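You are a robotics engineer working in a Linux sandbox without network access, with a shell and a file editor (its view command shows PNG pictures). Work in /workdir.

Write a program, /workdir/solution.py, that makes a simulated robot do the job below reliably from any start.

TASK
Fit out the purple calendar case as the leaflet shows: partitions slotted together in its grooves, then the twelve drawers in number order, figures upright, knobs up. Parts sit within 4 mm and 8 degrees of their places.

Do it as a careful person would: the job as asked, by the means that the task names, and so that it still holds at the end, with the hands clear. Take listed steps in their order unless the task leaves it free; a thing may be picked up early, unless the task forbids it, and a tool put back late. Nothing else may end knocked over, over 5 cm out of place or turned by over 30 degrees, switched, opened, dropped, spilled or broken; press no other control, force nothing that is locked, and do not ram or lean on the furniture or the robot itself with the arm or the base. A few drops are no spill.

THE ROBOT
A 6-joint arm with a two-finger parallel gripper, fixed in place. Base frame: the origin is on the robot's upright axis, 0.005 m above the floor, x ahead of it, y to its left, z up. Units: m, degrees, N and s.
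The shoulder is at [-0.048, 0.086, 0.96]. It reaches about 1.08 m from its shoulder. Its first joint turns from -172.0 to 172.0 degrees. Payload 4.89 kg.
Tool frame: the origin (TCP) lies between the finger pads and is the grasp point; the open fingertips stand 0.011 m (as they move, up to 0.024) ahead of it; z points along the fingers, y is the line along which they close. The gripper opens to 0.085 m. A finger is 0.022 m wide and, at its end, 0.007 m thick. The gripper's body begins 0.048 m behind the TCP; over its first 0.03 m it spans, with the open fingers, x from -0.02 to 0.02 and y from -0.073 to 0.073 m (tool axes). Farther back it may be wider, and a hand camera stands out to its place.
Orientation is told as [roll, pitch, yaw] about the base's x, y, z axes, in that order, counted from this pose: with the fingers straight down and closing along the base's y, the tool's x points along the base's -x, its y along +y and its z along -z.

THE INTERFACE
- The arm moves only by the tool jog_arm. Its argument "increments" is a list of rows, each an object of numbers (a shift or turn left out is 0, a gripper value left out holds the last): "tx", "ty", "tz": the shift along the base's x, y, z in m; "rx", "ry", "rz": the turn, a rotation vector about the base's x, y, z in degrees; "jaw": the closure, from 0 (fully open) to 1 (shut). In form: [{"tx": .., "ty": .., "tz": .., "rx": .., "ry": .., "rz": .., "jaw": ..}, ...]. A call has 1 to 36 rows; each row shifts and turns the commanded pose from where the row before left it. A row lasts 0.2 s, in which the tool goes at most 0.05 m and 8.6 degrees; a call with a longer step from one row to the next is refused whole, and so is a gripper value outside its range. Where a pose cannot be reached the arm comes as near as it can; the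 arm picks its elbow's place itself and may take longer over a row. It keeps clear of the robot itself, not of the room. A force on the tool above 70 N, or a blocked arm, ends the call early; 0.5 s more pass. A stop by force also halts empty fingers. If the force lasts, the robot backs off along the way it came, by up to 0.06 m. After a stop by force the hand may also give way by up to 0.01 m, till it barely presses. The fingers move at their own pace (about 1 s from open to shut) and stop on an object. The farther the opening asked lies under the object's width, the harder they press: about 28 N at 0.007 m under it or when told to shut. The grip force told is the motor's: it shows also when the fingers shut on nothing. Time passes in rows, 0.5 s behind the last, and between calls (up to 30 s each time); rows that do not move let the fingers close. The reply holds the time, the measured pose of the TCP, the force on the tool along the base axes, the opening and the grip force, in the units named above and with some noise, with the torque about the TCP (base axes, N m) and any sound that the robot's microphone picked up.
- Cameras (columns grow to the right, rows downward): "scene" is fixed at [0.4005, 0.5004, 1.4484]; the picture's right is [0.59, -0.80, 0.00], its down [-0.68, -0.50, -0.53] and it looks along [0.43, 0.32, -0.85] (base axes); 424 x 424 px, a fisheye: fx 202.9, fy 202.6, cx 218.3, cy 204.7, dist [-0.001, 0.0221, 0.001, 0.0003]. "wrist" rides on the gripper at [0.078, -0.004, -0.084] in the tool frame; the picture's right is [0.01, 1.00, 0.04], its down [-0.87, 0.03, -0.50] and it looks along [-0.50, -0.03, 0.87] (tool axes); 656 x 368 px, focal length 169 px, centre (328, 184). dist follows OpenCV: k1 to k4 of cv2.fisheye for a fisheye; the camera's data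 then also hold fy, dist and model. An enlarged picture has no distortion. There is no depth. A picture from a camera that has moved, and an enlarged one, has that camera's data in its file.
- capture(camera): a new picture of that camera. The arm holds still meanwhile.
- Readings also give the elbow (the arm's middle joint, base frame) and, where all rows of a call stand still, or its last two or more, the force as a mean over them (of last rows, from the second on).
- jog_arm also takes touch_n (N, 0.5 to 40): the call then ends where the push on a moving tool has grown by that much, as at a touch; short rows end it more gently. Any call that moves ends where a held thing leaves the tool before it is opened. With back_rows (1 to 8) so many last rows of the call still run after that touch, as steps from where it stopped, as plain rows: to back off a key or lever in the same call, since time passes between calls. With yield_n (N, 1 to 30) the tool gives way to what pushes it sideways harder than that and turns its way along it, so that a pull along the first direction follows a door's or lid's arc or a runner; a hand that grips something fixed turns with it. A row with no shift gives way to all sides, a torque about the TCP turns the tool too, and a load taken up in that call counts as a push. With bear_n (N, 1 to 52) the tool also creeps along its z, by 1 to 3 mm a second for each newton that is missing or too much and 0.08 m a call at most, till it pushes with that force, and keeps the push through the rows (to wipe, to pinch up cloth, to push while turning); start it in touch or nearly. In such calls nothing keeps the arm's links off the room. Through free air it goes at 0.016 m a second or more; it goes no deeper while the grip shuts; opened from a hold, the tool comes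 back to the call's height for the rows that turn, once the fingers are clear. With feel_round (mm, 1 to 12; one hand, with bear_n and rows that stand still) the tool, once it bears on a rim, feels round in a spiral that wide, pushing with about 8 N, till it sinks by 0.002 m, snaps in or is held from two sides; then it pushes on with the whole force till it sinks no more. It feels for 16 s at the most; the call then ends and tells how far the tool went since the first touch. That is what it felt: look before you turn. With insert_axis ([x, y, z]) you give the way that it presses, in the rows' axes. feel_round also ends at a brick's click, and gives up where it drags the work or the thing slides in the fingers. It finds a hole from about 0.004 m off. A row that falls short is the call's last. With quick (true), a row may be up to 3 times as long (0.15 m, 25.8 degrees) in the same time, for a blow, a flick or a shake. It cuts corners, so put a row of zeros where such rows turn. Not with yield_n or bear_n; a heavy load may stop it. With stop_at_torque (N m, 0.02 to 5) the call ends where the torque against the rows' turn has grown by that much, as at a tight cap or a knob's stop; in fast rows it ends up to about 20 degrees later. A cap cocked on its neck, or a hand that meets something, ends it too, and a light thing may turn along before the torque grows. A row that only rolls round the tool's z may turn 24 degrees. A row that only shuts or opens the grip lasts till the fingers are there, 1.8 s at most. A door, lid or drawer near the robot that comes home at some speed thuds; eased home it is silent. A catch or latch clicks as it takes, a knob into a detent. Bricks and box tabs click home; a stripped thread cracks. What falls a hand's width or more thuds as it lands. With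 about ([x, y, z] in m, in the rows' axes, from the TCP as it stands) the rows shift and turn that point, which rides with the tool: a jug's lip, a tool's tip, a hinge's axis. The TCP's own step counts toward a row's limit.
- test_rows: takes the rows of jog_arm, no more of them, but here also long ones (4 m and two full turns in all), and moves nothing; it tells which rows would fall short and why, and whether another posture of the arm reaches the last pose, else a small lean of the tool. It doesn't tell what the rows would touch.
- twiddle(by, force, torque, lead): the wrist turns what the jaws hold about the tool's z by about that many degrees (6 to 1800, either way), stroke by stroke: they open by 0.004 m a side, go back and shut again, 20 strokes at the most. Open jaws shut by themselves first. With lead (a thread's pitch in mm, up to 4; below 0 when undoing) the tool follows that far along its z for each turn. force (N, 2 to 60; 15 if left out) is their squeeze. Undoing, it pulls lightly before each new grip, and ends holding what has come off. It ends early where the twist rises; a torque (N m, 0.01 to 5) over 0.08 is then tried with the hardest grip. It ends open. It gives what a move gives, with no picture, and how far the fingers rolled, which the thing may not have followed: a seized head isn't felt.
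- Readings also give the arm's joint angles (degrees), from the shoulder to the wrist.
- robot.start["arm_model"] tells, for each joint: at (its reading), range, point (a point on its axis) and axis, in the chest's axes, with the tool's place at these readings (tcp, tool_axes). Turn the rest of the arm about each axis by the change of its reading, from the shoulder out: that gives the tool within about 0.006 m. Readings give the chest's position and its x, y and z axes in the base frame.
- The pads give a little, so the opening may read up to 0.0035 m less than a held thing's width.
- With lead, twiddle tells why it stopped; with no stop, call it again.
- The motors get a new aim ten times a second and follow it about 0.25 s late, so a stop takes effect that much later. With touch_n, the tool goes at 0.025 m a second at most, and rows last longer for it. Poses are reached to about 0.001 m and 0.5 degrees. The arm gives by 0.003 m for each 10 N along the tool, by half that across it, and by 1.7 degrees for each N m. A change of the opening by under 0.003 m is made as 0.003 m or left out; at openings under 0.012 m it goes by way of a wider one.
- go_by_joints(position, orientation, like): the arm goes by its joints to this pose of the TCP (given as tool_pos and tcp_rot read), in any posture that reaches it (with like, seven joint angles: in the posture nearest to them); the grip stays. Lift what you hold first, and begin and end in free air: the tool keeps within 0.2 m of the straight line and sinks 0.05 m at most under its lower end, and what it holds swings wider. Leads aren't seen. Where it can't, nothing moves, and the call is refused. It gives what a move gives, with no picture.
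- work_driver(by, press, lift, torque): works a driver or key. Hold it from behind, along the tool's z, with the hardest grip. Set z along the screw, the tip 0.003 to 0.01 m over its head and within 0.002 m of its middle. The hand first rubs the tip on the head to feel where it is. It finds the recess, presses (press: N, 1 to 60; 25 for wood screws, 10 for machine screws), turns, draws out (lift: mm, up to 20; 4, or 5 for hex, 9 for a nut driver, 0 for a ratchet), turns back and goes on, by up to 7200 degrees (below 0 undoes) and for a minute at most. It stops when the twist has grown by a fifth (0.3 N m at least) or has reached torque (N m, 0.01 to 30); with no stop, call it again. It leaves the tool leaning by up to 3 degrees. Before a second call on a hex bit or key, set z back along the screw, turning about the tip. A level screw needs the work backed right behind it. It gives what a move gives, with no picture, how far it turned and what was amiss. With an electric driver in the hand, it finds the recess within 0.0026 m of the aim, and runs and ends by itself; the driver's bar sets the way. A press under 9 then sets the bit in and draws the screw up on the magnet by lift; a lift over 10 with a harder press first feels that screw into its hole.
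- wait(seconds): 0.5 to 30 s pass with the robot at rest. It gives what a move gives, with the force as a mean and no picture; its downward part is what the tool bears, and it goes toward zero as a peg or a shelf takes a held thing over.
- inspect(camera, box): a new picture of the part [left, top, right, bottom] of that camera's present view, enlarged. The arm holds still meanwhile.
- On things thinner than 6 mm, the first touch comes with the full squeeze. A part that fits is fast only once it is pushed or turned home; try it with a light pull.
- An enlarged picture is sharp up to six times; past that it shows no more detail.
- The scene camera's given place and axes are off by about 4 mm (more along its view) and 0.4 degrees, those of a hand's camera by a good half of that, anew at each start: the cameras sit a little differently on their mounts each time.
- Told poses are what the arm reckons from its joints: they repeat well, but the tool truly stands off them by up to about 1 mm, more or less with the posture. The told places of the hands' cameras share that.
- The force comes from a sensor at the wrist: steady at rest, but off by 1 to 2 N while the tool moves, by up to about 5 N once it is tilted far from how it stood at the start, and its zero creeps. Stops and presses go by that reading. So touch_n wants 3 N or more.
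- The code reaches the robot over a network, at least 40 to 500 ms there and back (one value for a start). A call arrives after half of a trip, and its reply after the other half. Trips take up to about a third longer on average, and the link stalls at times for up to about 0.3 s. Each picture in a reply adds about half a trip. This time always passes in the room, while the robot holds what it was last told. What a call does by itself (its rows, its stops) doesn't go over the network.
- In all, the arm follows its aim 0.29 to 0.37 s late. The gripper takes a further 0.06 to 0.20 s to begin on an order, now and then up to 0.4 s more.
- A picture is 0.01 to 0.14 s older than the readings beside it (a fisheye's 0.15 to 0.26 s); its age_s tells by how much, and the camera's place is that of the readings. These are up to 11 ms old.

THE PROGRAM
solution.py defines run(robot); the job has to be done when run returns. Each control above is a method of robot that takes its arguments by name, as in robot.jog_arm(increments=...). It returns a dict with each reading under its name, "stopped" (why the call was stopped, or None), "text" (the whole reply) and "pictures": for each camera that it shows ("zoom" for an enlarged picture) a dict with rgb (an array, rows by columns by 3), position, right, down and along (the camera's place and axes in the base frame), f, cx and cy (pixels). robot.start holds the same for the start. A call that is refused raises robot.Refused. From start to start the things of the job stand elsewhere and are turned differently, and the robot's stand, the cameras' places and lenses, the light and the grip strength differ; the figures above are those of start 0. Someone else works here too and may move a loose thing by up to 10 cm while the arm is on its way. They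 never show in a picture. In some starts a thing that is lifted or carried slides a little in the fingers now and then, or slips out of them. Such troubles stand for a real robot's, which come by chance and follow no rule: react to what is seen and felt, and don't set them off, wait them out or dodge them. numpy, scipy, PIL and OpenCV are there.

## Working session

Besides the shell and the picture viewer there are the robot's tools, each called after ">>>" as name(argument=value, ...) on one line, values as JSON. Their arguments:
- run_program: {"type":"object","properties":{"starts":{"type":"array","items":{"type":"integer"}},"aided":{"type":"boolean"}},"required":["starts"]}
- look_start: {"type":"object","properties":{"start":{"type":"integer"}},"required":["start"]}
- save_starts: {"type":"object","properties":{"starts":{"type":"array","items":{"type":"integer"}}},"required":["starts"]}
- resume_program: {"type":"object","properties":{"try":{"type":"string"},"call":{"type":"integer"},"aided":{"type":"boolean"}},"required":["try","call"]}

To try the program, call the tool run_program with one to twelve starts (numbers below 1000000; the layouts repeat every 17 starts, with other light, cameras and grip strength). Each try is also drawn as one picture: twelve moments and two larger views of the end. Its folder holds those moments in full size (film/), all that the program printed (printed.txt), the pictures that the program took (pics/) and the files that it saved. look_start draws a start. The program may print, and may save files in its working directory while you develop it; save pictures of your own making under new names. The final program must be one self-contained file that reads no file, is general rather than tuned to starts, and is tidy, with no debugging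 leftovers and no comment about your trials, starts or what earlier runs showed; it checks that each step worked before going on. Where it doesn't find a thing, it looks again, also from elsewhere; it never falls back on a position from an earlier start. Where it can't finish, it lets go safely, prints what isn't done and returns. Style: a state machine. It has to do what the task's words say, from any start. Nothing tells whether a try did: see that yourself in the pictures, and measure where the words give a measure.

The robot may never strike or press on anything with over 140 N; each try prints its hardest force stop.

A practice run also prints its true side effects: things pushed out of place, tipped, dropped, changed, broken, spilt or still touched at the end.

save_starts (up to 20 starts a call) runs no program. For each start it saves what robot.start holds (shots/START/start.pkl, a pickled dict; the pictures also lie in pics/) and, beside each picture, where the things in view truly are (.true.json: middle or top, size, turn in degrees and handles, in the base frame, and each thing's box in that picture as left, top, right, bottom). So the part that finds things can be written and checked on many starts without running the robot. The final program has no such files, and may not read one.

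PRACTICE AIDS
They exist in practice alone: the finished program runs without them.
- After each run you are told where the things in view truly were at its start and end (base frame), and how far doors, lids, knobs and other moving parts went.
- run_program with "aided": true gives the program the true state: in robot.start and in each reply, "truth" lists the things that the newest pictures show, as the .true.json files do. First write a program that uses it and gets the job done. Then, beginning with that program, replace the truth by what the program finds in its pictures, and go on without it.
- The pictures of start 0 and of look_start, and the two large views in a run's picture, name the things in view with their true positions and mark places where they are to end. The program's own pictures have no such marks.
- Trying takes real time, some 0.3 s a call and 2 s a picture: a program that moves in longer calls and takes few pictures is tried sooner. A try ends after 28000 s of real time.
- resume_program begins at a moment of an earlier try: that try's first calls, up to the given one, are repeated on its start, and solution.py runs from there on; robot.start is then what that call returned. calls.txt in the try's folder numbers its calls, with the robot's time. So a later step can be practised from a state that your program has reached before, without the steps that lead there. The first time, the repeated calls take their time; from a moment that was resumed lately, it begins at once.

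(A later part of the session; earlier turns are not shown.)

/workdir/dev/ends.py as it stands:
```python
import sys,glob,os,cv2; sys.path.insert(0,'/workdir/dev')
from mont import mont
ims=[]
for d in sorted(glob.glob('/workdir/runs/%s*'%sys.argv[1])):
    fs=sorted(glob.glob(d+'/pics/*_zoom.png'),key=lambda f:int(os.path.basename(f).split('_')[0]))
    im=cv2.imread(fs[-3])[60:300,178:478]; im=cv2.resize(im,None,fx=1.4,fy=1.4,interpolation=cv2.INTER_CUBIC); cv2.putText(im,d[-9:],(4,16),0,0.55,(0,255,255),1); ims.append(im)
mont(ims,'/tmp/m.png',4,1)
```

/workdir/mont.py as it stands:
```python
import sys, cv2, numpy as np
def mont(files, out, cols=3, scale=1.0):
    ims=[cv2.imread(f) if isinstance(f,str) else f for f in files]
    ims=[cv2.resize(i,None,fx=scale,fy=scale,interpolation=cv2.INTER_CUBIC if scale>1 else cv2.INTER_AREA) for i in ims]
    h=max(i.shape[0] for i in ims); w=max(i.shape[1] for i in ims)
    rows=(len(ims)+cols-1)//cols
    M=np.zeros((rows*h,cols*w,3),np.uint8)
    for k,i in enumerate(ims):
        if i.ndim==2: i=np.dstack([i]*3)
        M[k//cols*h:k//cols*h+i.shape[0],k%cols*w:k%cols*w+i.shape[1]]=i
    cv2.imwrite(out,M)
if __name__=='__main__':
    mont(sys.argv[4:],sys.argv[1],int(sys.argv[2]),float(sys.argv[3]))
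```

View /tmp/m.png

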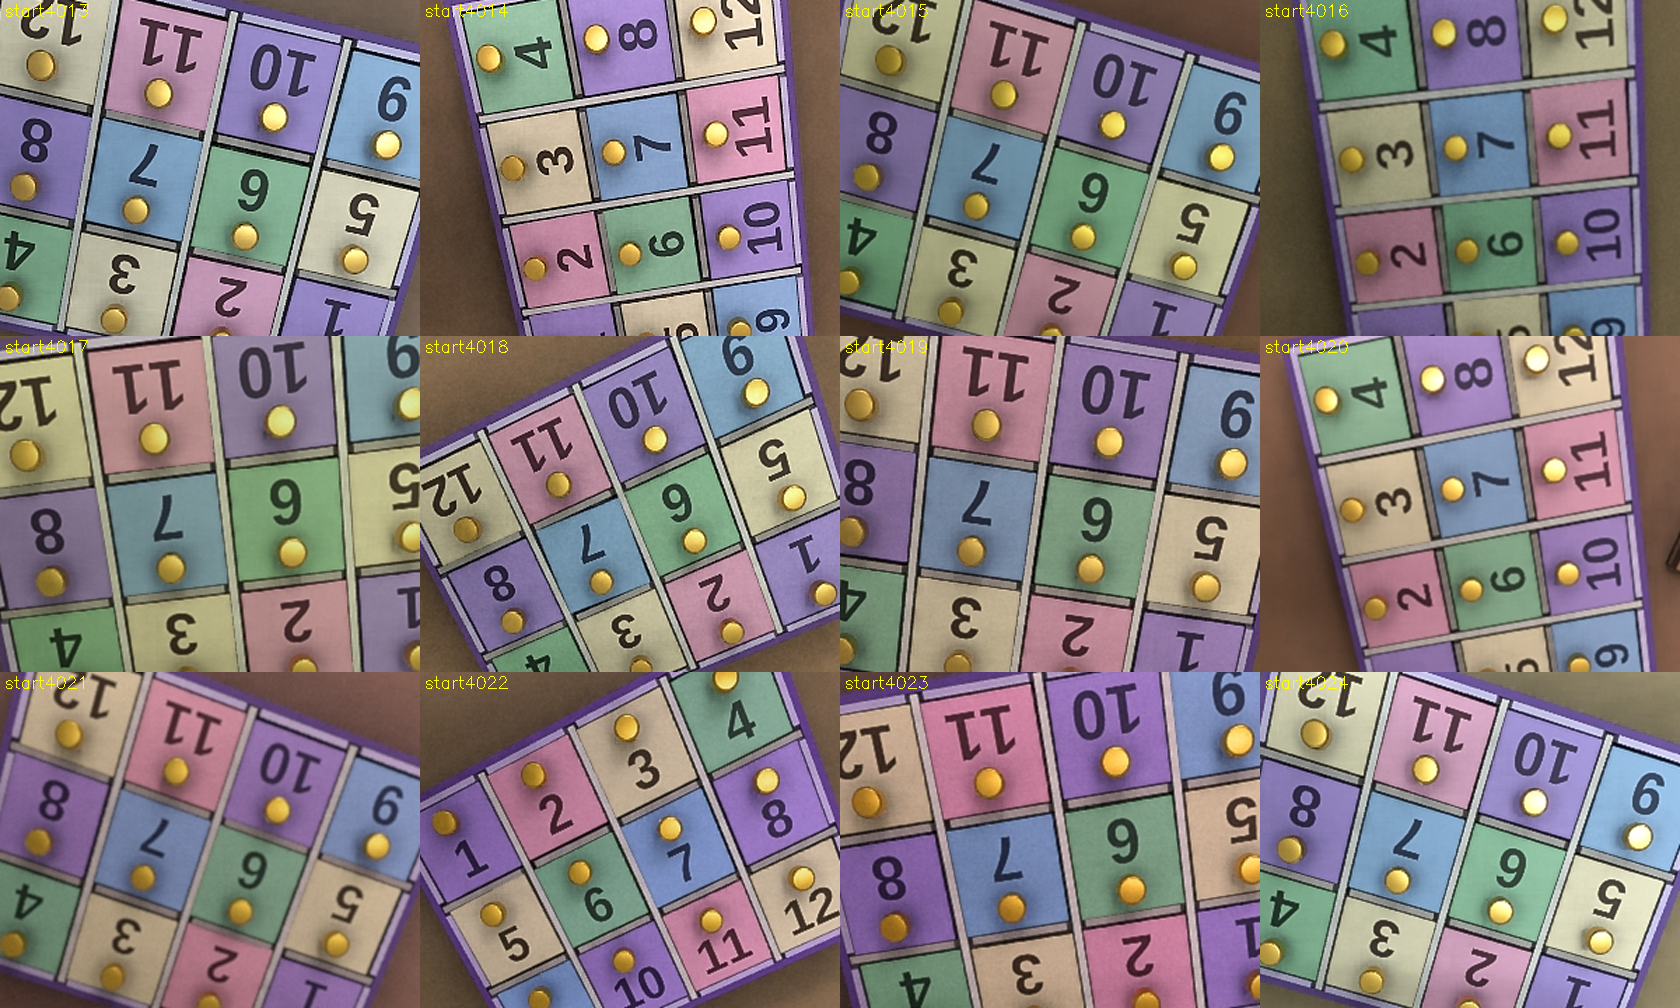

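>>> run_program(starts=[4025,4026,4027,4028,4029,4032,4034,4036,4040,4045,4046,4062])

```text
start 4025: the program ran to its end; ended at 947 s after 467 calls; force stops 0; side effects: none; picture: runs/033_start4025/film.png
truly, at the start (base frame, m): purple calendar case middle [0.722, 0.314, 0.772], turned -81.0 degrees; long partition middle [0.596, 0.611, 0.776], turned -89.0 degrees; long partition middle [0.641, 0.612, 0.776], turned -89.0 degrees; short partition middle [0.686, 0.613, 0.776], turned 91.0 degrees; short partition middle [0.73, 0.614, 0.776], turned 91.0 degrees; short partition middle [0.775, 0.615, 0.776], turned -89.0 degrees; day one drawer middle [0.658, 0.007, 0.777], turned 66.0 degrees; day two drawer middle [0.59, 0.312, 0.777], turned -179.0 degrees; day three drawer middle [0.838, -0.052, 0.777], turned 126.0 degrees; day four drawer middle [0.565, -0.143, 0.777], turned 89.0 degrees; day five drawer middle [0.926, 0.116, 0.777], turned -114.0 degrees; day six drawer middle [0.827, 0.056, 0.777], turned -136.0 degrees; day seven drawer middle [0.587, 0.06, 0.777], turned -30.0 degrees; day eight drawer middle [0.803, 0.131, 0.777], turned -35.0 degrees; day nine drawer middle [0.715, 0.142, 0.777], turned -115.0 degrees; day ten drawer middle [0.949, -0.047, 0.777], turned -1.0 degrees
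truly, at the end (base frame, m): purple calendar case middle [0.722, 0.314, 0.772], turned -81.0 degrees; long partition middle [0.747, 0.318, 0.774], turned -81.0 degrees; long partition middle [0.696, 0.31, 0.774], turned -81.0 degrees; short partition middle [0.729, 0.264, 0.774], turned -171.0 degrees; short partition middle [0.722, 0.314, 0.774], turned -171.0 degrees; short partition middle [0.714, 0.364, 0.774], turned 9.0 degrees; day one drawer middle [0.76, 0.396, 0.781], turned -81.0 degrees; day two drawer middle [0.768, 0.347, 0.781], turned -82.0 degrees; day three drawer middle [0.776, 0.297, 0.781], turned -82.0 degrees; day four drawer middle [0.783, 0.247, 0.781], turned -81.0 degrees; day five drawer middle [0.711, 0.39, 0.781], turned -81.0 degrees; day six drawer middle [0.718, 0.339, 0.781], turned -82.0 degrees; day seven drawer middle [0.726, 0.289, 0.781], turned -81.0 degrees; day eight drawer middle [0.733, 0.239, 0.781], turned -82.0 degrees; day nine drawer middle [0.66, 0.381, 0.781], turned -81.0 degrees; day ten drawer middle [0.667, 0.331, 0.781], turned -81.0 degrees
The case is fitted out.

start 4026: the program ran to its end; ended at 854 s after 463 calls; force stops 0; side effects: none; picture: runs/033_start4026/film.png
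truly, at the start (base frame, m): purple calendar case middle [0.796, 0.25, 0.756], turned -104.0 degrees; long partition middle [0.682, 0.526, 0.759], turned -95.0 degrees; long partition middle [0.724, 0.522, 0.759], turned -95.0 degrees; short partition middle [0.767, 0.518, 0.759], turned 85.0 degrees; short partition middle [0.81, 0.515, 0.759], turned 85.0 degrees; short partition middle [0.852, 0.511, 0.759], turned 85.0 degrees; day one drawer middle [0.949, -0.047, 0.761], turned 10.0 degrees; day two drawer middle [0.601, -0.1, 0.761], turned 144.0 degrees; day three drawer middle [0.957, 0.15, 0.761], turned -57.0 degrees; day four drawer middle [0.882, -0.179, 0.761], turned 176.0 degrees; day five drawer middle [0.651, 0.105, 0.761], turned 82.0 degrees; day six drawer middle [0.667, 0.296, 0.761], turned -139.0 degrees; day seven drawer middle [0.627, 0.233, 0.761], turned -118.0 degrees; day eight drawer middle [0.964, -0.168, 0.761], turned 88.0 degrees; day nine drawer middle [0.649, -0.135, 0.761], turned 52.0 degrees; day ten drawer middle [0.795, 0.033, 0.761], turned 103.0 degrees
truly, at the end (base frame, m): purple calendar case middle [0.796, 0.25, 0.756], turned -104.0 degrees; long partition middle [0.819, 0.244, 0.757], turned -104.0 degrees; long partition middle [0.773, 0.256, 0.757], turned -104.0 degrees; short partition middle [0.784, 0.203, 0.757], turned -15.0 degrees; short partition middle [0.796, 0.25, 0.757], turned 165.0 degrees; short partition middle [0.808, 0.297, 0.757], turned 165.0 degrees; day one drawer middle [0.862, 0.308, 0.764], turned -104.0 degrees; day two drawer middle [0.85, 0.261, 0.764], turned -105.0 degrees; day three drawer middle [0.837, 0.214, 0.764], turned -104.0 degrees; day four drawer middle [0.825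, 0.167, 0.764], turned -104.0 degrees; day five drawer middle [0.815, 0.321, 0.764], turned -104.0 degrees; day six drawer middle [0.802, 0.273, 0.764], turned -104.0 degrees; day seven drawer middle [0.79, 0.227, 0.764], turned -104.0 degrees; day eight drawer middle [0.778, 0.179, 0.764], turned -104.0 degrees; day nine drawer middle [0.768, 0.333, 0.764], turned -105.0 degrees; day ten drawer middle [0.755, 0.285, 0.764], turned -105.0 degrees
The case is fitted out.

start 4027: the program ran to its end; ended at 873 s after 465 calls; force stops 0; side effects: none; picture: runs/033_start4027/film.png
truly, at the start (base frame, m): purple calendar case middle [0.683, 0.182, 0.768], turned -87.0 degrees; long partition middle [0.599, 0.451, 0.771], turned -107.0 degrees; long partition middle [0.639, 0.439, 0.771], turned -107.0 degrees; short partition middle [0.679, 0.421, 0.771], turned 73.0 degrees; short partition middle [0.719, 0.408, 0.771], turned 73.0 degrees; short partition middle [0.76, 0.396, 0.771], turned 73.0 degrees; day one drawer middle [0.621, -0.096, 0.772], turned 113.0 degrees; day two drawer middle [0.691, -0.166, 0.772], turned 97.0 degrees; day three drawer middle [0.798, -0.051, 0.772], turned -180.0 degrees; day four drawer middle [0.626, 0.017, 0.772], turned -126.0 degrees; day five drawer middle [0.867, 0.027, 0.772], turned 114.0 degrees; day six drawer middle [0.543, 0.129, 0.772], turned 121.0 degrees; day seven drawer middle [0.565, -0.153, 0.772], turned 99.0 degrees; day eight drawer middle [0.769, -0.243, 0.772], turned -11.0 degrees; day nine drawer middle [0.921, -0.021, 0.772], turned 100.0 degrees; day ten drawer middle [0.561, -0.034, 0.772], turned -55.0 degrees
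truly, at the end (base frame, m): purple calendar case middle [0.682, 0.182, 0.768], turned -87.0 degrees; long partition middle [0.706, 0.184, 0.769], turned 93.0 degrees; long partition middle [0.658, 0.181, 0.769], turned 93.0 degrees; short partition middle [0.685, 0.134, 0.769], turned 3.0 degrees; short partition middle [0.682, 0.182, 0.769], turned 3.0 degrees; short partition middle [0.68, 0.23, 0.769], turned 3.0 degrees; day one drawer middle [0.726, 0.257, 0.776], turned -87.0 degrees; day two drawer middle [0.729, 0.209, 0.776], turned -87.0 degrees; day three drawer middle [0.732, 0.161, 0.776], turned -87.0 degrees; day four drawer middle [0.734, 0.112, 0.776], turned -87.0 degrees; day five drawer middle [0.678, 0.255, 0.776], turned -88.0 degrees; day six drawer middle [0.681, 0.206, 0.776], turned -87.0 degrees; day seven drawer middle [0.683, 0.158, 0.776], turned -87.0 degrees; day eight drawer middle [0.687, 0.109, 0.776], turned -87.0 degrees; day nine drawer middle [0.63, 0.252, 0.776], turned -87.0 degrees; day ten drawer middle [0.633, 0.204, 0.776], turned -87.0 degrees
The case is fitted out.

start 4028: the program ran to its end; ended at 1155 s after 546 calls; force stops 0; side effects: none; picture: runs/033_start4028/film.png
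truly, at the start (base frame, m): purple calendar case middle [0.735, 0.316, 0.763], turned -77.0 degrees; long partition middle [0.695, 0.6, 0.766], turned -88.0 degrees; long partition middle [0.74, 0.601, 0.766], turned -88.0 degrees; short partition middle [0.785, 0.603, 0.766], turned 92.0 degrees; short partition middle [0.83, 0.605, 0.766], turned 92.0 degrees; short partition middle [0.876, 0.606, 0.766], turned 92.0 degrees; day one drawer middle [0.712, -0.08, 0.768], turned 29.0 degrees; day two drawer middle [0.755, 0.069, 0.768], turned -101.0 degrees; day three drawer middle [0.928, -0.081, 0.768], turned 95.0 degrees; day four drawer middle [0.6, 0.063, 0.768], turned 56.0 degrees; day five drawer middle [0.599, 0.155, 0.768], turned -55.0 degrees; day six drawer middle [0.627, -0.138, 0.768], turned 108.0 degrees; day seven drawer middle [0.889, 0.147, 0.768], turned 179.0 degrees; day eight drawer middle [0.874, 0.399, 0.768], turned -125.0 degrees; day nine drawer middle [0.876, 0.072, 0.768], turned 132.0 degrees; day ten drawer middle [0.699, 0.142, 0.768], turned -82.0 degrees
truly, at the end (base frame, m): purple calendar case middle [0.736, 0.317, 0.763], turned -77.0 degrees; long partition middle [0.761, 0.323, 0.764], turned -77.0 degrees; long partition middle [0.711, 0.311, 0.764], turned 103.0 degrees; short partition middle [0.748, 0.267, 0.764], turned -167.0 degrees; short partition middle [0.736, 0.317, 0.764], turned -167.0 degrees; short partition middle [0.724, 0.367, 0.764], turned -167.0 degrees; day one drawer middle [0.767, 0.402, 0.772], turned -77.0 degrees; day two drawer middle [0.78, 0.354, 0.772], turned -79.0 degrees; day three drawer middle [0.792, 0.303, 0.772], turned -77.0 degrees; day four drawer middle [0.804, 0.254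, 0.772], turned -76.0 degrees; day five drawer middle [0.719, 0.391, 0.772], turned -76.0 degrees; day six drawer middle [0.731, 0.342, 0.772], turned -77.0 degrees; day seven drawer middle [0.742, 0.291, 0.772], turned -77.0 degrees; day eight drawer middle [0.754, 0.242, 0.772], turned -77.0 degrees; day nine drawer middle [0.668, 0.38, 0.772], turned -77.0 degrees; day ten drawer middle [0.681, 0.33, 0.772], turned -76.0 degrees
CARRY: stopped in row 11: the held thing left the tool; the commanded pose is now the measured one
The case is fitted out.

start 4029: the program ran to its end; ended at 1049 s after 525 calls; force stops 0; side effects: none; picture: runs/033_start4029/film.png
truly, at the start (base frame, m): purple calendar case middle [0.697, 0.336, 0.76], turned -157.0 degrees; long partition middle [0.638, 0.575, 0.764], turned -70.0 degrees; long partition middle [0.682, 0.591, 0.764], turned -70.0 degrees; short partition middle [0.725, 0.607, 0.764], turned 110.0 degrees; short partition middle [0.769, 0.623, 0.764], turned 110.0 degrees; short partition middle [0.812, 0.639, 0.764], turned 110.0 degrees; day one drawer middle [0.679, -0.13, 0.765], turned -102.0 degrees; day two drawer middle [0.846, 0.05, 0.765], turned -139.0 degrees; day three drawer middle [0.826, -0.033, 0.765], turned -128.0 degrees; day four drawer middle [0.871, 0.233, 0.765], turned -90.0 degrees; day five drawer middle [0.803, 0.15, 0.765], turned -54.0 degrees; day six drawer middle [0.908, -0.067, 0.765], turned 170.0 degrees; day seven drawer middle [0.903, 0.16, 0.765], turned 178.0 degrees; day eight drawer middle [0.589, 0.083, 0.765], turned -1.0 degrees; day nine drawer middle [0.909, 0.32, 0.765], turned -104.0 degrees; day ten drawer middle [0.694, 0.175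, 0.765], turned -64.0 degrees
truly, at the end (base frame, m): purple calendar case middle [0.696, 0.336, 0.76], turned -157.0 degrees; long partition middle [0.707, 0.312, 0.762], turned 23.0 degrees; long partition middle [0.686, 0.36, 0.762], turned 23.0 degrees; short partition middle [0.648, 0.316, 0.762], turned 113.0 degrees; short partition middle [0.696, 0.336, 0.762], turned 113.0 degrees; short partition middle [0.744, 0.357, 0.762], turned 113.0 degrees; day one drawer middle [0.79, 0.319, 0.769], turned -157.0 degrees; day two drawer middle [0.741, 0.298, 0.769], turned -157.0 degrees; day three drawer middle [0.693, 0.277, 0.769], turned -158.0 degrees; day four drawer middle [0.644, 0.256, 0.769], turned -157.0 degrees; day five drawer middle [0.769, 0.367, 0.769], turned -157.0 degrees; day six drawer middle [0.721, 0.346, 0.769], turned -157.0 degrees; day seven drawer middle [0.672, 0.325, 0.769], turned -157.0 degrees; day eight drawer middle [0.625, 0.305, 0.769], turned -157.0 degrees; day nine drawer middle [0.748, 0.415, 0.769], turned -156.0 degrees; day ten drawer middle [0.7, 0.394, 0.769], turned -156.0 degrees
APPROACH: drawer 10 isn't where it was
The case is fitted out.

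start 4032: the program ran to its end; ended at 925 s after 493 calls; force stops 0; side effects: none; picture: runs/033_start4032/film.png
truly, at the start (base frame, m): purple calendar case middle [0.689, 0.12, 0.754], turned -99.0 degrees; long partition middle [0.58, 0.491, 0.758], turned -121.0 degrees; long partition middle [0.618, 0.468, 0.758], turned -121.0 degrees; short partition middle [0.655, 0.445, 0.758], turned 59.0 degrees; short partition middle [0.693, 0.422, 0.758], turned 59.0 degrees; short partition middle [0.745, 0.377, 0.752], turned 60.0 degrees; day one drawer middle [0.502, -0.196, 0.759], turned -137.0 degrees; day two drawer middle [0.698, -0.04, 0.759], turned -53.0 degrees; day three drawer middle [0.738, -0.119, 0.759], turned -74.0 degrees; day four drawer middle [0.688, -0.325, 0.759], turned -134.0 degrees; day five drawer middle [0.835, -0.263, 0.759], turned 75.0 degrees; day six drawer middle [0.752, -0.263, 0.759], turned -3.0 degrees; day seven drawer middle [0.831, 0.202, 0.759], turned 112.0 degrees; day eight drawer middle [0.984, -0.126, 0.759], turned -177.0 degrees; day nine drawer middle [0.529, 0.209, 0.759], turned -72.0 degrees; day ten drawer middle [0.553, -0.027, 0.759], turned 145.0 degrees
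truly, at the end (base frame, m): purple calendar case middle [0.689, 0.121, 0.754], turned -99.0 degrees; long partition middle [0.713, 0.117, 0.756], turned -99.0 degrees; long partition middle [0.664, 0.125, 0.756], turned -99.0 degrees; short partition middle [0.68, 0.071, 0.756], turned -10.0 degrees; short partition middle [0.689, 0.121, 0.756], turned -10.0 degrees; short partition middle [0.697, 0.17, 0.756], turned -9.0 degrees; day one drawer middle [0.75, 0.187, 0.763], turned -99.0 degrees; day two drawer middle [0.742, 0.137, 0.763], turned -99.0 degrees; day three drawer middle [0.734, 0.088, 0.763], turned -100.0 degrees; day four drawer middle [0.726, 0.038, 0.763], turned -100.0 degrees; day five drawer middle [0.701, 0.194, 0.763], turned -99.0 degrees; day six drawer middle [0.693, 0.145, 0.763], turned -100.0 degrees; day seven drawer middle [0.684, 0.096, 0.763], turned -99.0 degrees; day eight drawer middle [0.676, 0.047, 0.763], turned -99.0 degrees; day nine drawer middle [0.651, 0.203, 0.763], turned -99.0 degrees; day ten drawer middle [0.643, 0.154, 0.763], turned -100.0 degrees
TAKE: drawer 9 isn't between the fingers
The case is fitted out.

start 4034: the program ran to its end; ended at 858 s after 461 calls; force stops 0; side effects: none; picture: runs/033_start4034/film.png
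truly, at the start (base frame, m): purple calendar case middle [0.721, 0.321, 0.755], turned -89.0 degrees; long partition middle [0.582, 0.597, 0.759], turned -105.0 degrees; long partition middle [0.626, 0.585, 0.759], turned -105.0 degrees; short partition middle [0.671, 0.573, 0.759], turned 75.0 degrees; short partition middle [0.715, 0.562, 0.759], turned 75.0 degrees; short partition middle [0.759, 0.55, 0.759], turned 75.0 degrees; day one drawer middle [0.562, 0.141, 0.76], turned -27.0 degrees; day two drawer middle [0.911, 0.354, 0.76], turned 16.0 degrees; day three drawer middle [0.593, 0.224, 0.76], turned 104.0 degrees; day four drawer middle [1.023, 0.034, 0.76], turned -54.0 degrees; day five drawer middle [0.732, -0.03, 0.76], turned -35.0 degrees; day six drawer middle [0.946, -0.12, 0.76], turned -11.0 degrees; day seven drawer middle [0.782, 0.141, 0.76], turned -134.0 degrees; day eight drawer middle [0.66, 0.091, 0.76], turned 103.0 degrees; day nine drawer middle [0.802, -0.147, 0.76], turned 73.0 degrees; day ten drawer middle [0.895, 0.061, 0.76], turned -152.0 degrees
truly, at the end (base frame, m): purple calendar case middle [0.721, 0.321, 0.755], turned -89.0 degrees; long partition middle [0.747, 0.322, 0.757], turned 91.0 degrees; long partition middle [0.695, 0.321, 0.757], turned 91.0 degrees; short partition middle [0.722, 0.269, 0.757], turned 1.0 degrees; short partition middle [0.721, 0.321, 0.757], turned 1.0 degrees; short partition middle [0.72, 0.373, 0.757], turned 1.0 degrees; day one drawer middle [0.772, 0.4, 0.764], turned -89.0 degrees; day two drawer middle [0.773, 0.348, 0.764], turned -88.0 degrees; day three drawer middle [0.774, 0.296, 0.764], turned -89.0 degrees; day four drawer middle [0.774, 0.244, 0.764], turned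 -89.0 degrees; day five drawer middle [0.72, 0.399, 0.764], turned -89.0 degrees; day six drawer middle [0.72, 0.347, 0.764], turned -90.0 degrees; day seven drawer middle [0.722, 0.296, 0.764], turned -89.0 degrees; day eight drawer middle [0.723, 0.243, 0.764], turned -89.0 degrees; day nine drawer middle [0.667, 0.399, 0.764], turned -89.0 degrees; day ten drawer middle [0.668, 0.346, 0.764], turned -89.0 degrees
The case is fitted out.

start 4036: the program ran to its end; ended at 882 s after 458 calls; force stops 0; side effects: none; picture: runs/033_start4036/film.png
truly, at the start (base frame, m): purple calendar case middle [0.744, 0.237, 0.768], turned -98.0 degrees; long partition middle [0.708, 0.518, 0.771], turned -97.0 degrees; long partition middle [0.747, 0.496, 0.771], turned -97.0 degrees; short partition middle [0.791, 0.495, 0.771], turned 83.0 degrees; short partition middle [0.833, 0.489, 0.771], turned 83.0 degrees; short partition middle [0.875, 0.484, 0.771], turned 83.0 degrees; day one drawer middle [0.924, 0.319, 0.772], turned -9.0 degrees; day two drawer middle [0.933, 0.058, 0.772], turned 175.0 degrees; day three drawer middle [0.707, 0.024, 0.772], turned 48.0 degrees; day four drawer middle [0.63, -0.055, 0.772], turned -56.0 degrees; day five drawer middle [0.84, -0.101, 0.772], turned -156.0 degrees; day six drawer middle [0.707, -0.26, 0.772], turned -136.0 degrees; day seven drawer middle [0.578, 0.257, 0.772], turned 179.0 degrees; day eight drawer middle [0.879, 0.168, 0.772], turned 60.0 degrees; day nine drawer middle [0.85, 0.054, 0.772], turned -137.0 degrees; day ten drawer middle [0.977, -0.073, 0.772], turned 179.0 degrees
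truly, at the end (base frame, m): purple calendar case middle [0.744, 0.237, 0.768], turned -98.0 degrees; long partition middle [0.767, 0.233, 0.769], turned -98.0 degrees; long partition middle [0.72, 0.24, 0.769], turned -98.0 degrees; short partition middle [0.737, 0.189, 0.769], turned -8.0 degrees; short partition middle [0.744, 0.237, 0.769], turned 172.0 degrees; short partition middle [0.751, 0.284, 0.769], turned 171.0 degrees; day one drawer middle [0.801, 0.302, 0.776], turned -98.0 degrees; day two drawer middle [0.795, 0.254, 0.776], turned -99.0 degrees; day three drawer middle [0.788, 0.206, 0.776], turned -98.0 degrees; day four drawer middle [0.781, 0.158, 0.776], turned -98.0 degrees; day five drawer middle [0.754, 0.309, 0.776], turned -98.0 degrees; day six drawer middle [0.748, 0.26, 0.776], turned -99.0 degrees; day seven drawer middle [0.74, 0.213, 0.776], turned -98.0 degrees; day eight drawer middle [0.732, 0.165, 0.776], turned -98.0 degrees; day nine drawer middle [0.707, 0.315, 0.776], turned -99.0 degrees; day ten drawer middle [0.699, 0.267, 0.776], turned -99.0 degrees
The case is fitted out.

start 4040: the program ran to its end; ended at 1456 s after 662 calls; force stops 0; side effects: none; picture: runs/033_start4040/film.png
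truly, at the start (base frame, m): purple calendar case middle [0.73, 0.296, 0.771], turned -85.0 degrees; long partition middle [0.712, 0.529, 0.774], turned -68.0 degrees; long partition middle [0.758, 0.541, 0.774], turned -68.0 degrees; short partition middle [0.796, 0.563, 0.774], turned 112.0 degrees; short partition middle [0.838, 0.581, 0.774], turned 112.0 degrees; short partition middle [0.879, 0.598, 0.774], turned 112.0 degrees; day one drawer middle [0.983, 0.005, 0.776], turned 39.0 degrees; day two drawer middle [0.866, 0.062, 0.776], turned -1.0 degrees; day three drawer middle [0.759, 0.092, 0.776], turned 95.0 degrees; day four drawer middle [0.855, -0.129, 0.776], turned -68.0 degrees; day five drawer middle [0.768, 0.028, 0.776], turned -94.0 degrees; day six drawer middle [0.691, -0.101, 0.776], turned 162.0 degrees; day seven drawer middle [0.668, 0.001, 0.776], turned 95.0 degrees; day eight drawer middle [0.648, 0.104, 0.776], turned 135.0 degrees; day nine drawer middle [0.594, 0.011, 0.776], turned -152.0 degrees; day ten drawer middle [0.888, 0.184, 0.776], turned -55.0 degrees
truly, at the end (base frame, m): purple calendar case middle [0.73, 0.297, 0.77], turned -85.0 degrees; long partition middle [0.756, 0.299, 0.772], turned -85.0 degrees; long partition middle [0.705, 0.295, 0.772], turned -85.0 degrees; short partition middle [0.735, 0.246, 0.772], turned -175.0 degrees; short partition middle [0.731, 0.297, 0.772], turned -175.0 degrees; short partition middle [0.726, 0.348, 0.772], turned -175.0 degrees; day one drawer middle [0.775, 0.379, 0.78], turned -84.0 degrees; day two drawer middle [0.779, 0.328, 0.78], turned -85.0 degrees; day three drawer middle [0.784, 0.277, 0.78], turned -85.0 degrees; day four drawer middle [0.789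, 0.226, 0.78], turned -85.0 degrees; day five drawer middle [0.723, 0.374, 0.78], turned -84.0 degrees; day six drawer middle [0.729, 0.322, 0.78], turned -85.0 degrees; day seven drawer middle [0.733, 0.272, 0.78], turned -85.0 degrees; day eight drawer middle [0.738, 0.219, 0.78], turned -85.0 degrees; day nine drawer middle [0.673, 0.368, 0.78], turned -85.0 degrees; day ten drawer middle [0.677, 0.318, 0.78], turned -85.0 degrees
CARRY: stopped in row 1: the held thing left the tool; the commanded pose is now the measured one
APPROACH: drawer 4 isn't where it was
The case is fitted out.

start 4045: the program ran to its end; ended at 1066 s after 495 calls; force stops 0; side effects: none; picture: runs/033_start4045/film.png
truly, at the start (base frame, m): purple calendar case middle [0.735, 0.316, 0.763], turned -77.0 degrees; long partition middle [0.695, 0.6, 0.766], turned -88.0 degrees; long partition middle [0.74, 0.601, 0.766], turned -88.0 degrees; short partition middle [0.785, 0.603, 0.766], turned 92.0 degrees; short partition middle [0.83, 0.605, 0.766], turned 92.0 degrees; short partition middle [0.876, 0.606, 0.766], turned 92.0 degrees; day one drawer middle [0.712, -0.08, 0.768], turned 29.0 degrees; day two drawer middle [0.755, 0.069, 0.768], turned -101.0 degrees; day three drawer middle [0.928, -0.081, 0.768], turned 95.0 degrees; day four drawer middle [0.6, 0.063, 0.768], turned 56.0 degrees; day five drawer middle [0.599, 0.155, 0.768], turned -55.0 degrees; day six drawer middle [0.627, -0.138, 0.768], turned 108.0 degrees; day seven drawer middle [0.889, 0.147, 0.768], turned 179.0 degrees; day eight drawer middle [0.874, 0.399, 0.768], turned -125.0 degrees; day nine drawer middle [0.876, 0.072, 0.768], turned 132.0 degrees; day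 ten drawer middle [0.699, 0.142, 0.768], turned -82.0 degrees
truly, at the end (base frame, m): purple calendar case middle [0.735, 0.316, 0.763], turned -77.0 degrees; long partition middle [0.76, 0.322, 0.764], turned -77.0 degrees; long partition middle [0.71, 0.31, 0.764], turned 103.0 degrees; short partition middle [0.747, 0.266, 0.764], turned -167.0 degrees; short partition middle [0.735, 0.316, 0.764], turned -167.0 degrees; short partition middle [0.724, 0.366, 0.764], turned -167.0 degrees; day one drawer middle [0.766, 0.401, 0.772], turned -77.0 degrees; day two drawer middle [0.78, 0.353, 0.772], turned -77.0 degrees; day three drawer middle [0.791, 0.303, 0.772], turned -76.0 degrees; day four drawer middle [0.803, 0.253, 0.772], turned -76.0 degrees; day five drawer middle [0.718, 0.391, 0.772], turned -76.0 degrees; day six drawer middle [0.73, 0.341, 0.772], turned -78.0 degrees; day seven drawer middle [0.742, 0.291, 0.772], turned -77.0 degrees; day eight drawer middle [0.754, 0.241, 0.772], turned -77.0 degrees; day nine drawer middle [0.668, 0.38, 0.772], turned -77.0 degrees; day ten drawer middle [0.68, 0.329, 0.772], turned -77.0 degrees
The case is fitted out.

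start 4046: the program ran to its end; ended at 943 s after 509 calls; force stops 0; side effects: none; picture: runs/033_start4046/film.png
truly, at the start (base frame, m): purple calendar case middle [0.697, 0.336, 0.76], turned -157.0 degrees; long partition middle [0.638, 0.575, 0.764], turned -70.0 degrees; long partition middle [0.682, 0.591, 0.764], turned -70.0 degrees; short partition middle [0.725, 0.607, 0.764], turned 110.0 degrees; short partition middle [0.769, 0.623, 0.764], turned 110.0 degrees; short partition middle [0.812, 0.639, 0.764], turned 110.0 degrees; day one drawer middle [0.679, -0.13, 0.765], turned -102.0 degrees; day two drawer middle [0.846, 0.05, 0.765], turned -139.0 degrees; day three drawer middle [0.826, -0.033, 0.765], turned -128.0 degrees; day four drawer middle [0.871, 0.233, 0.765], turned -90.0 degrees; day five drawer middle [0.803, 0.15, 0.765], turned -54.0 degrees; day six drawer middle [0.908, -0.067, 0.765], turned 170.0 degrees; day seven drawer middle [0.903, 0.16, 0.765], turned 178.0 degrees; day eight drawer middle [0.589, 0.083, 0.765], turned -1.0 degrees; day nine drawer middle [0.909, 0.32, 0.765], turned -104.0 degrees; day ten drawer middle [0.694, 0.175, 0.765], turned -64.0 degrees
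truly, at the end (base frame, m): purple calendar case middle [0.697, 0.336, 0.76], turned -157.0 degrees; long partition middle [0.708, 0.312, 0.762], turned 23.0 degrees; long partition middle [0.687, 0.36, 0.762], turned 24.0 degrees; short partition middle [0.649, 0.316, 0.762], turned 114.0 degrees; short partition middle [0.697, 0.336, 0.762], turned 113.0 degrees; short partition middle [0.745, 0.357, 0.762], turned 114.0 degrees; day one drawer middle [0.791, 0.32, 0.769], turned -157.0 degrees; day two drawer middle [0.742, 0.299, 0.769], turned -157.0 degrees; day three drawer middle [0.694, 0.277, 0.769], turned -158.0 degrees; day four drawer middle [0.646, 0.257, 0.769], turned -157.0 degrees; day five drawer middle [0.769, 0.368, 0.769], turned -157.0 degrees; day six drawer middle [0.722, 0.347, 0.769], turned -157.0 degrees; day seven drawer middle [0.673, 0.326, 0.769], turned -157.0 degrees; day eight drawer middle [0.625, 0.305, 0.769], turned -157.0 degrees; day nine drawer middle [0.749, 0.415, 0.769], turned -157.0 degrees; day ten drawer middle [0.7, 0.395, 0.769], turned -157.0 degrees
The case is fitted out.

start 4062: the program ran to its end; ended at 986 s after 499 calls; force stops 0; side effects: none; picture: runs/033_start4062/film.png
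truly, at the start (base frame, m): purple calendar case middle [0.735, 0.316, 0.763], turned -77.0 degrees; long partition middle [0.695, 0.599, 0.766], turned -88.0 degrees; long partition middle [0.74, 0.601, 0.766], turned -88.0 degrees; short partition middle [0.785, 0.603, 0.766], turned 92.0 degrees; short partition middle [0.831, 0.604, 0.766], turned 92.0 degrees; short partition middle [0.876, 0.606, 0.766], turned 92.0 degrees; day one drawer middle [0.712, -0.08, 0.768], turned 29.0 degrees; day two drawer middle [0.755, 0.069, 0.768], turned -101.0 degrees; day three drawer middle [0.928, -0.081, 0.768], turned 95.0 degrees; day four drawer middle [0.6, 0.063, 0.768], turned 56.0 degrees; day five drawer middle [0.599, 0.155, 0.768], turned -55.0 degrees; day six drawer middle [0.627, -0.139, 0.768], turned 108.0 degrees; day seven drawer middle [0.889, 0.147, 0.768], turned 179.0 degrees; day eight drawer middle [0.874, 0.399, 0.768], turned -125.0 degrees; day nine drawer middle [0.876, 0.071, 0.768], turned 132.0 degrees; day ten drawer middle [0.699, 0.142, 0.768], turned -82.0 degrees
truly, at the end (base frame, m): purple calendar case middle [0.735, 0.317, 0.763], turned -77.0 degrees; long partition middle [0.76, 0.323, 0.764], turned -77.0 degrees; long partition middle [0.71, 0.311, 0.764], turned 103.0 degrees; short partition middle [0.747, 0.267, 0.764], turned -167.0 degrees; short partition middle [0.735, 0.317, 0.764], turned -167.0 degrees; short partition middle [0.723, 0.367, 0.764], turned -167.0 degrees; day one drawer middle [0.768, 0.403, 0.772], turned -76.0 degrees; day two drawer middle [0.78, 0.354, 0.772], turned -76.0 degrees; day three drawer middle [0.791, 0.304, 0.772], turned -77.0 degrees; day four drawer middle [0.803,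 0.254, 0.772], turned -76.0 degrees; day five drawer middle [0.717, 0.391, 0.772], turned -77.0 degrees; day six drawer middle [0.73, 0.341, 0.772], turned -77.0 degrees; day seven drawer middle [0.742, 0.292, 0.772], turned -76.0 degrees; day eight drawer middle [0.753, 0.242, 0.772], turned -76.0 degrees; day nine drawer middle [0.668, 0.379, 0.772], turned -77.0 degrees; day ten drawer middle [0.68, 0.33, 0.772], turned -77.0 degrees
APPROACH: drawer 5 isn't where it was
The case is fitted out.
```

```bash
cd /workdir && python3 dev/ends.py 033; cmp solution.py /tmp/solution_v7.py && echo same
```

```text
same
```

View /tmp/m.png

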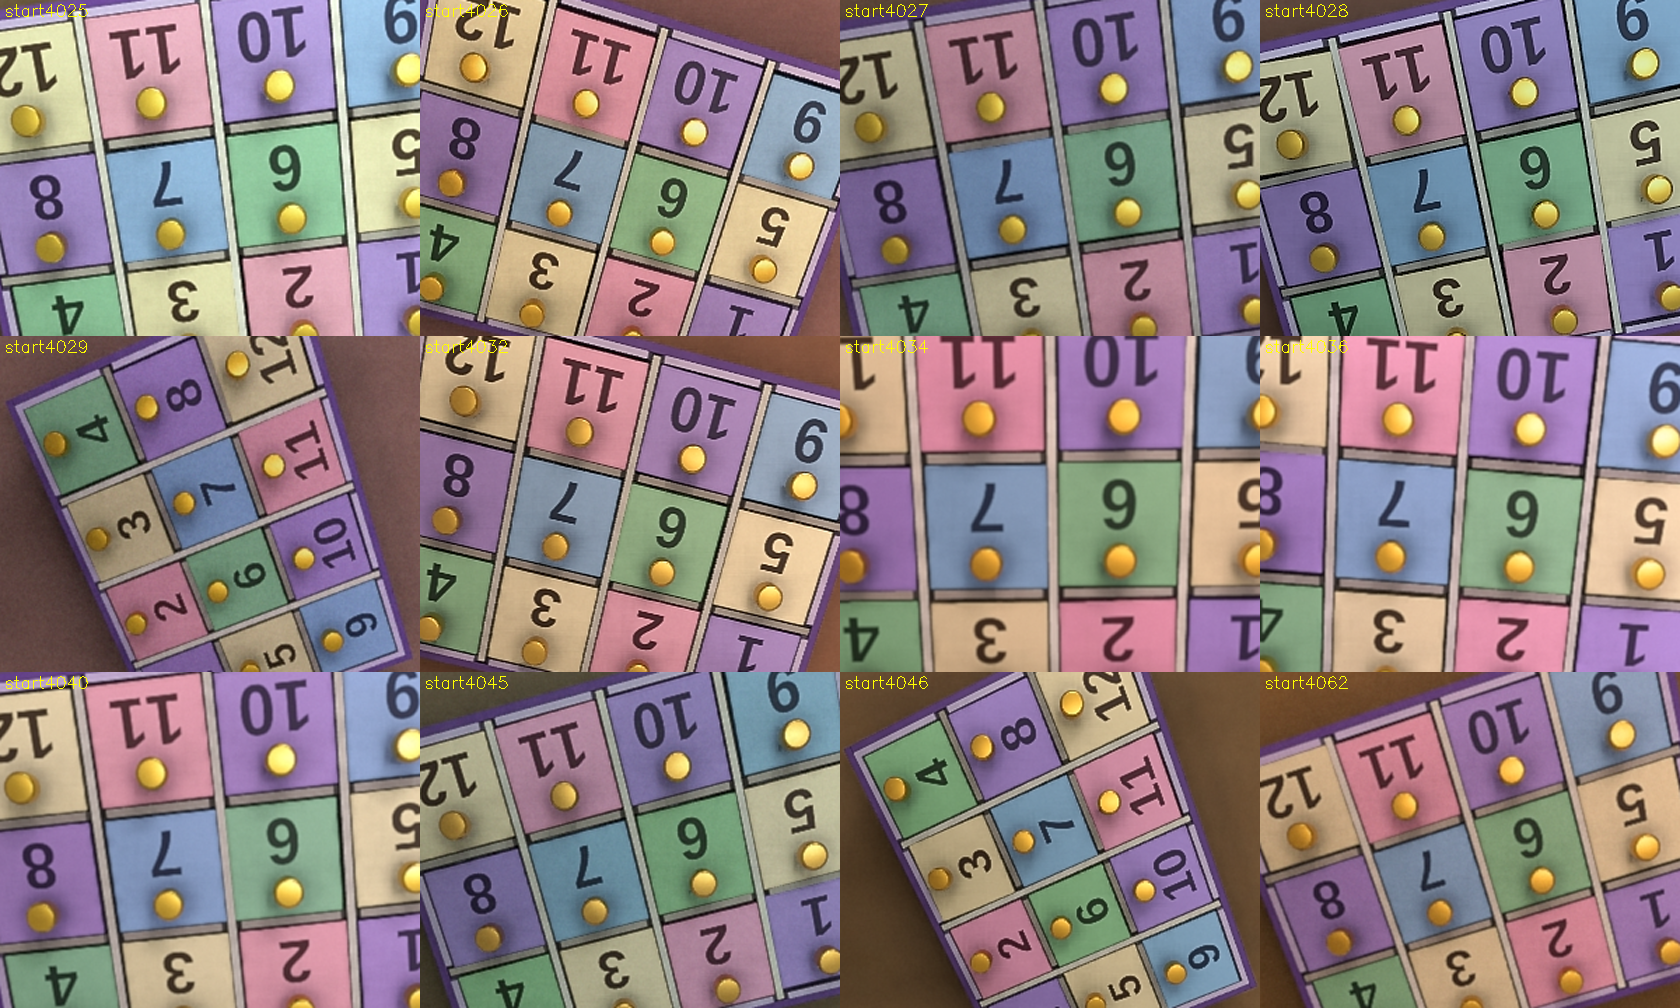

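```bash
cd /workdir && cmp solution.py /tmp/solution_v7.py && echo same && python3 -c "import ast;ast.parse(open('solution.py').read());print('parses')" && wc -l solution.py && grep -nE "truth|open\(|pickle|np\.load|imread|imwrite" solution.py | head
```

```text
same
parses
1978 solution.py
```

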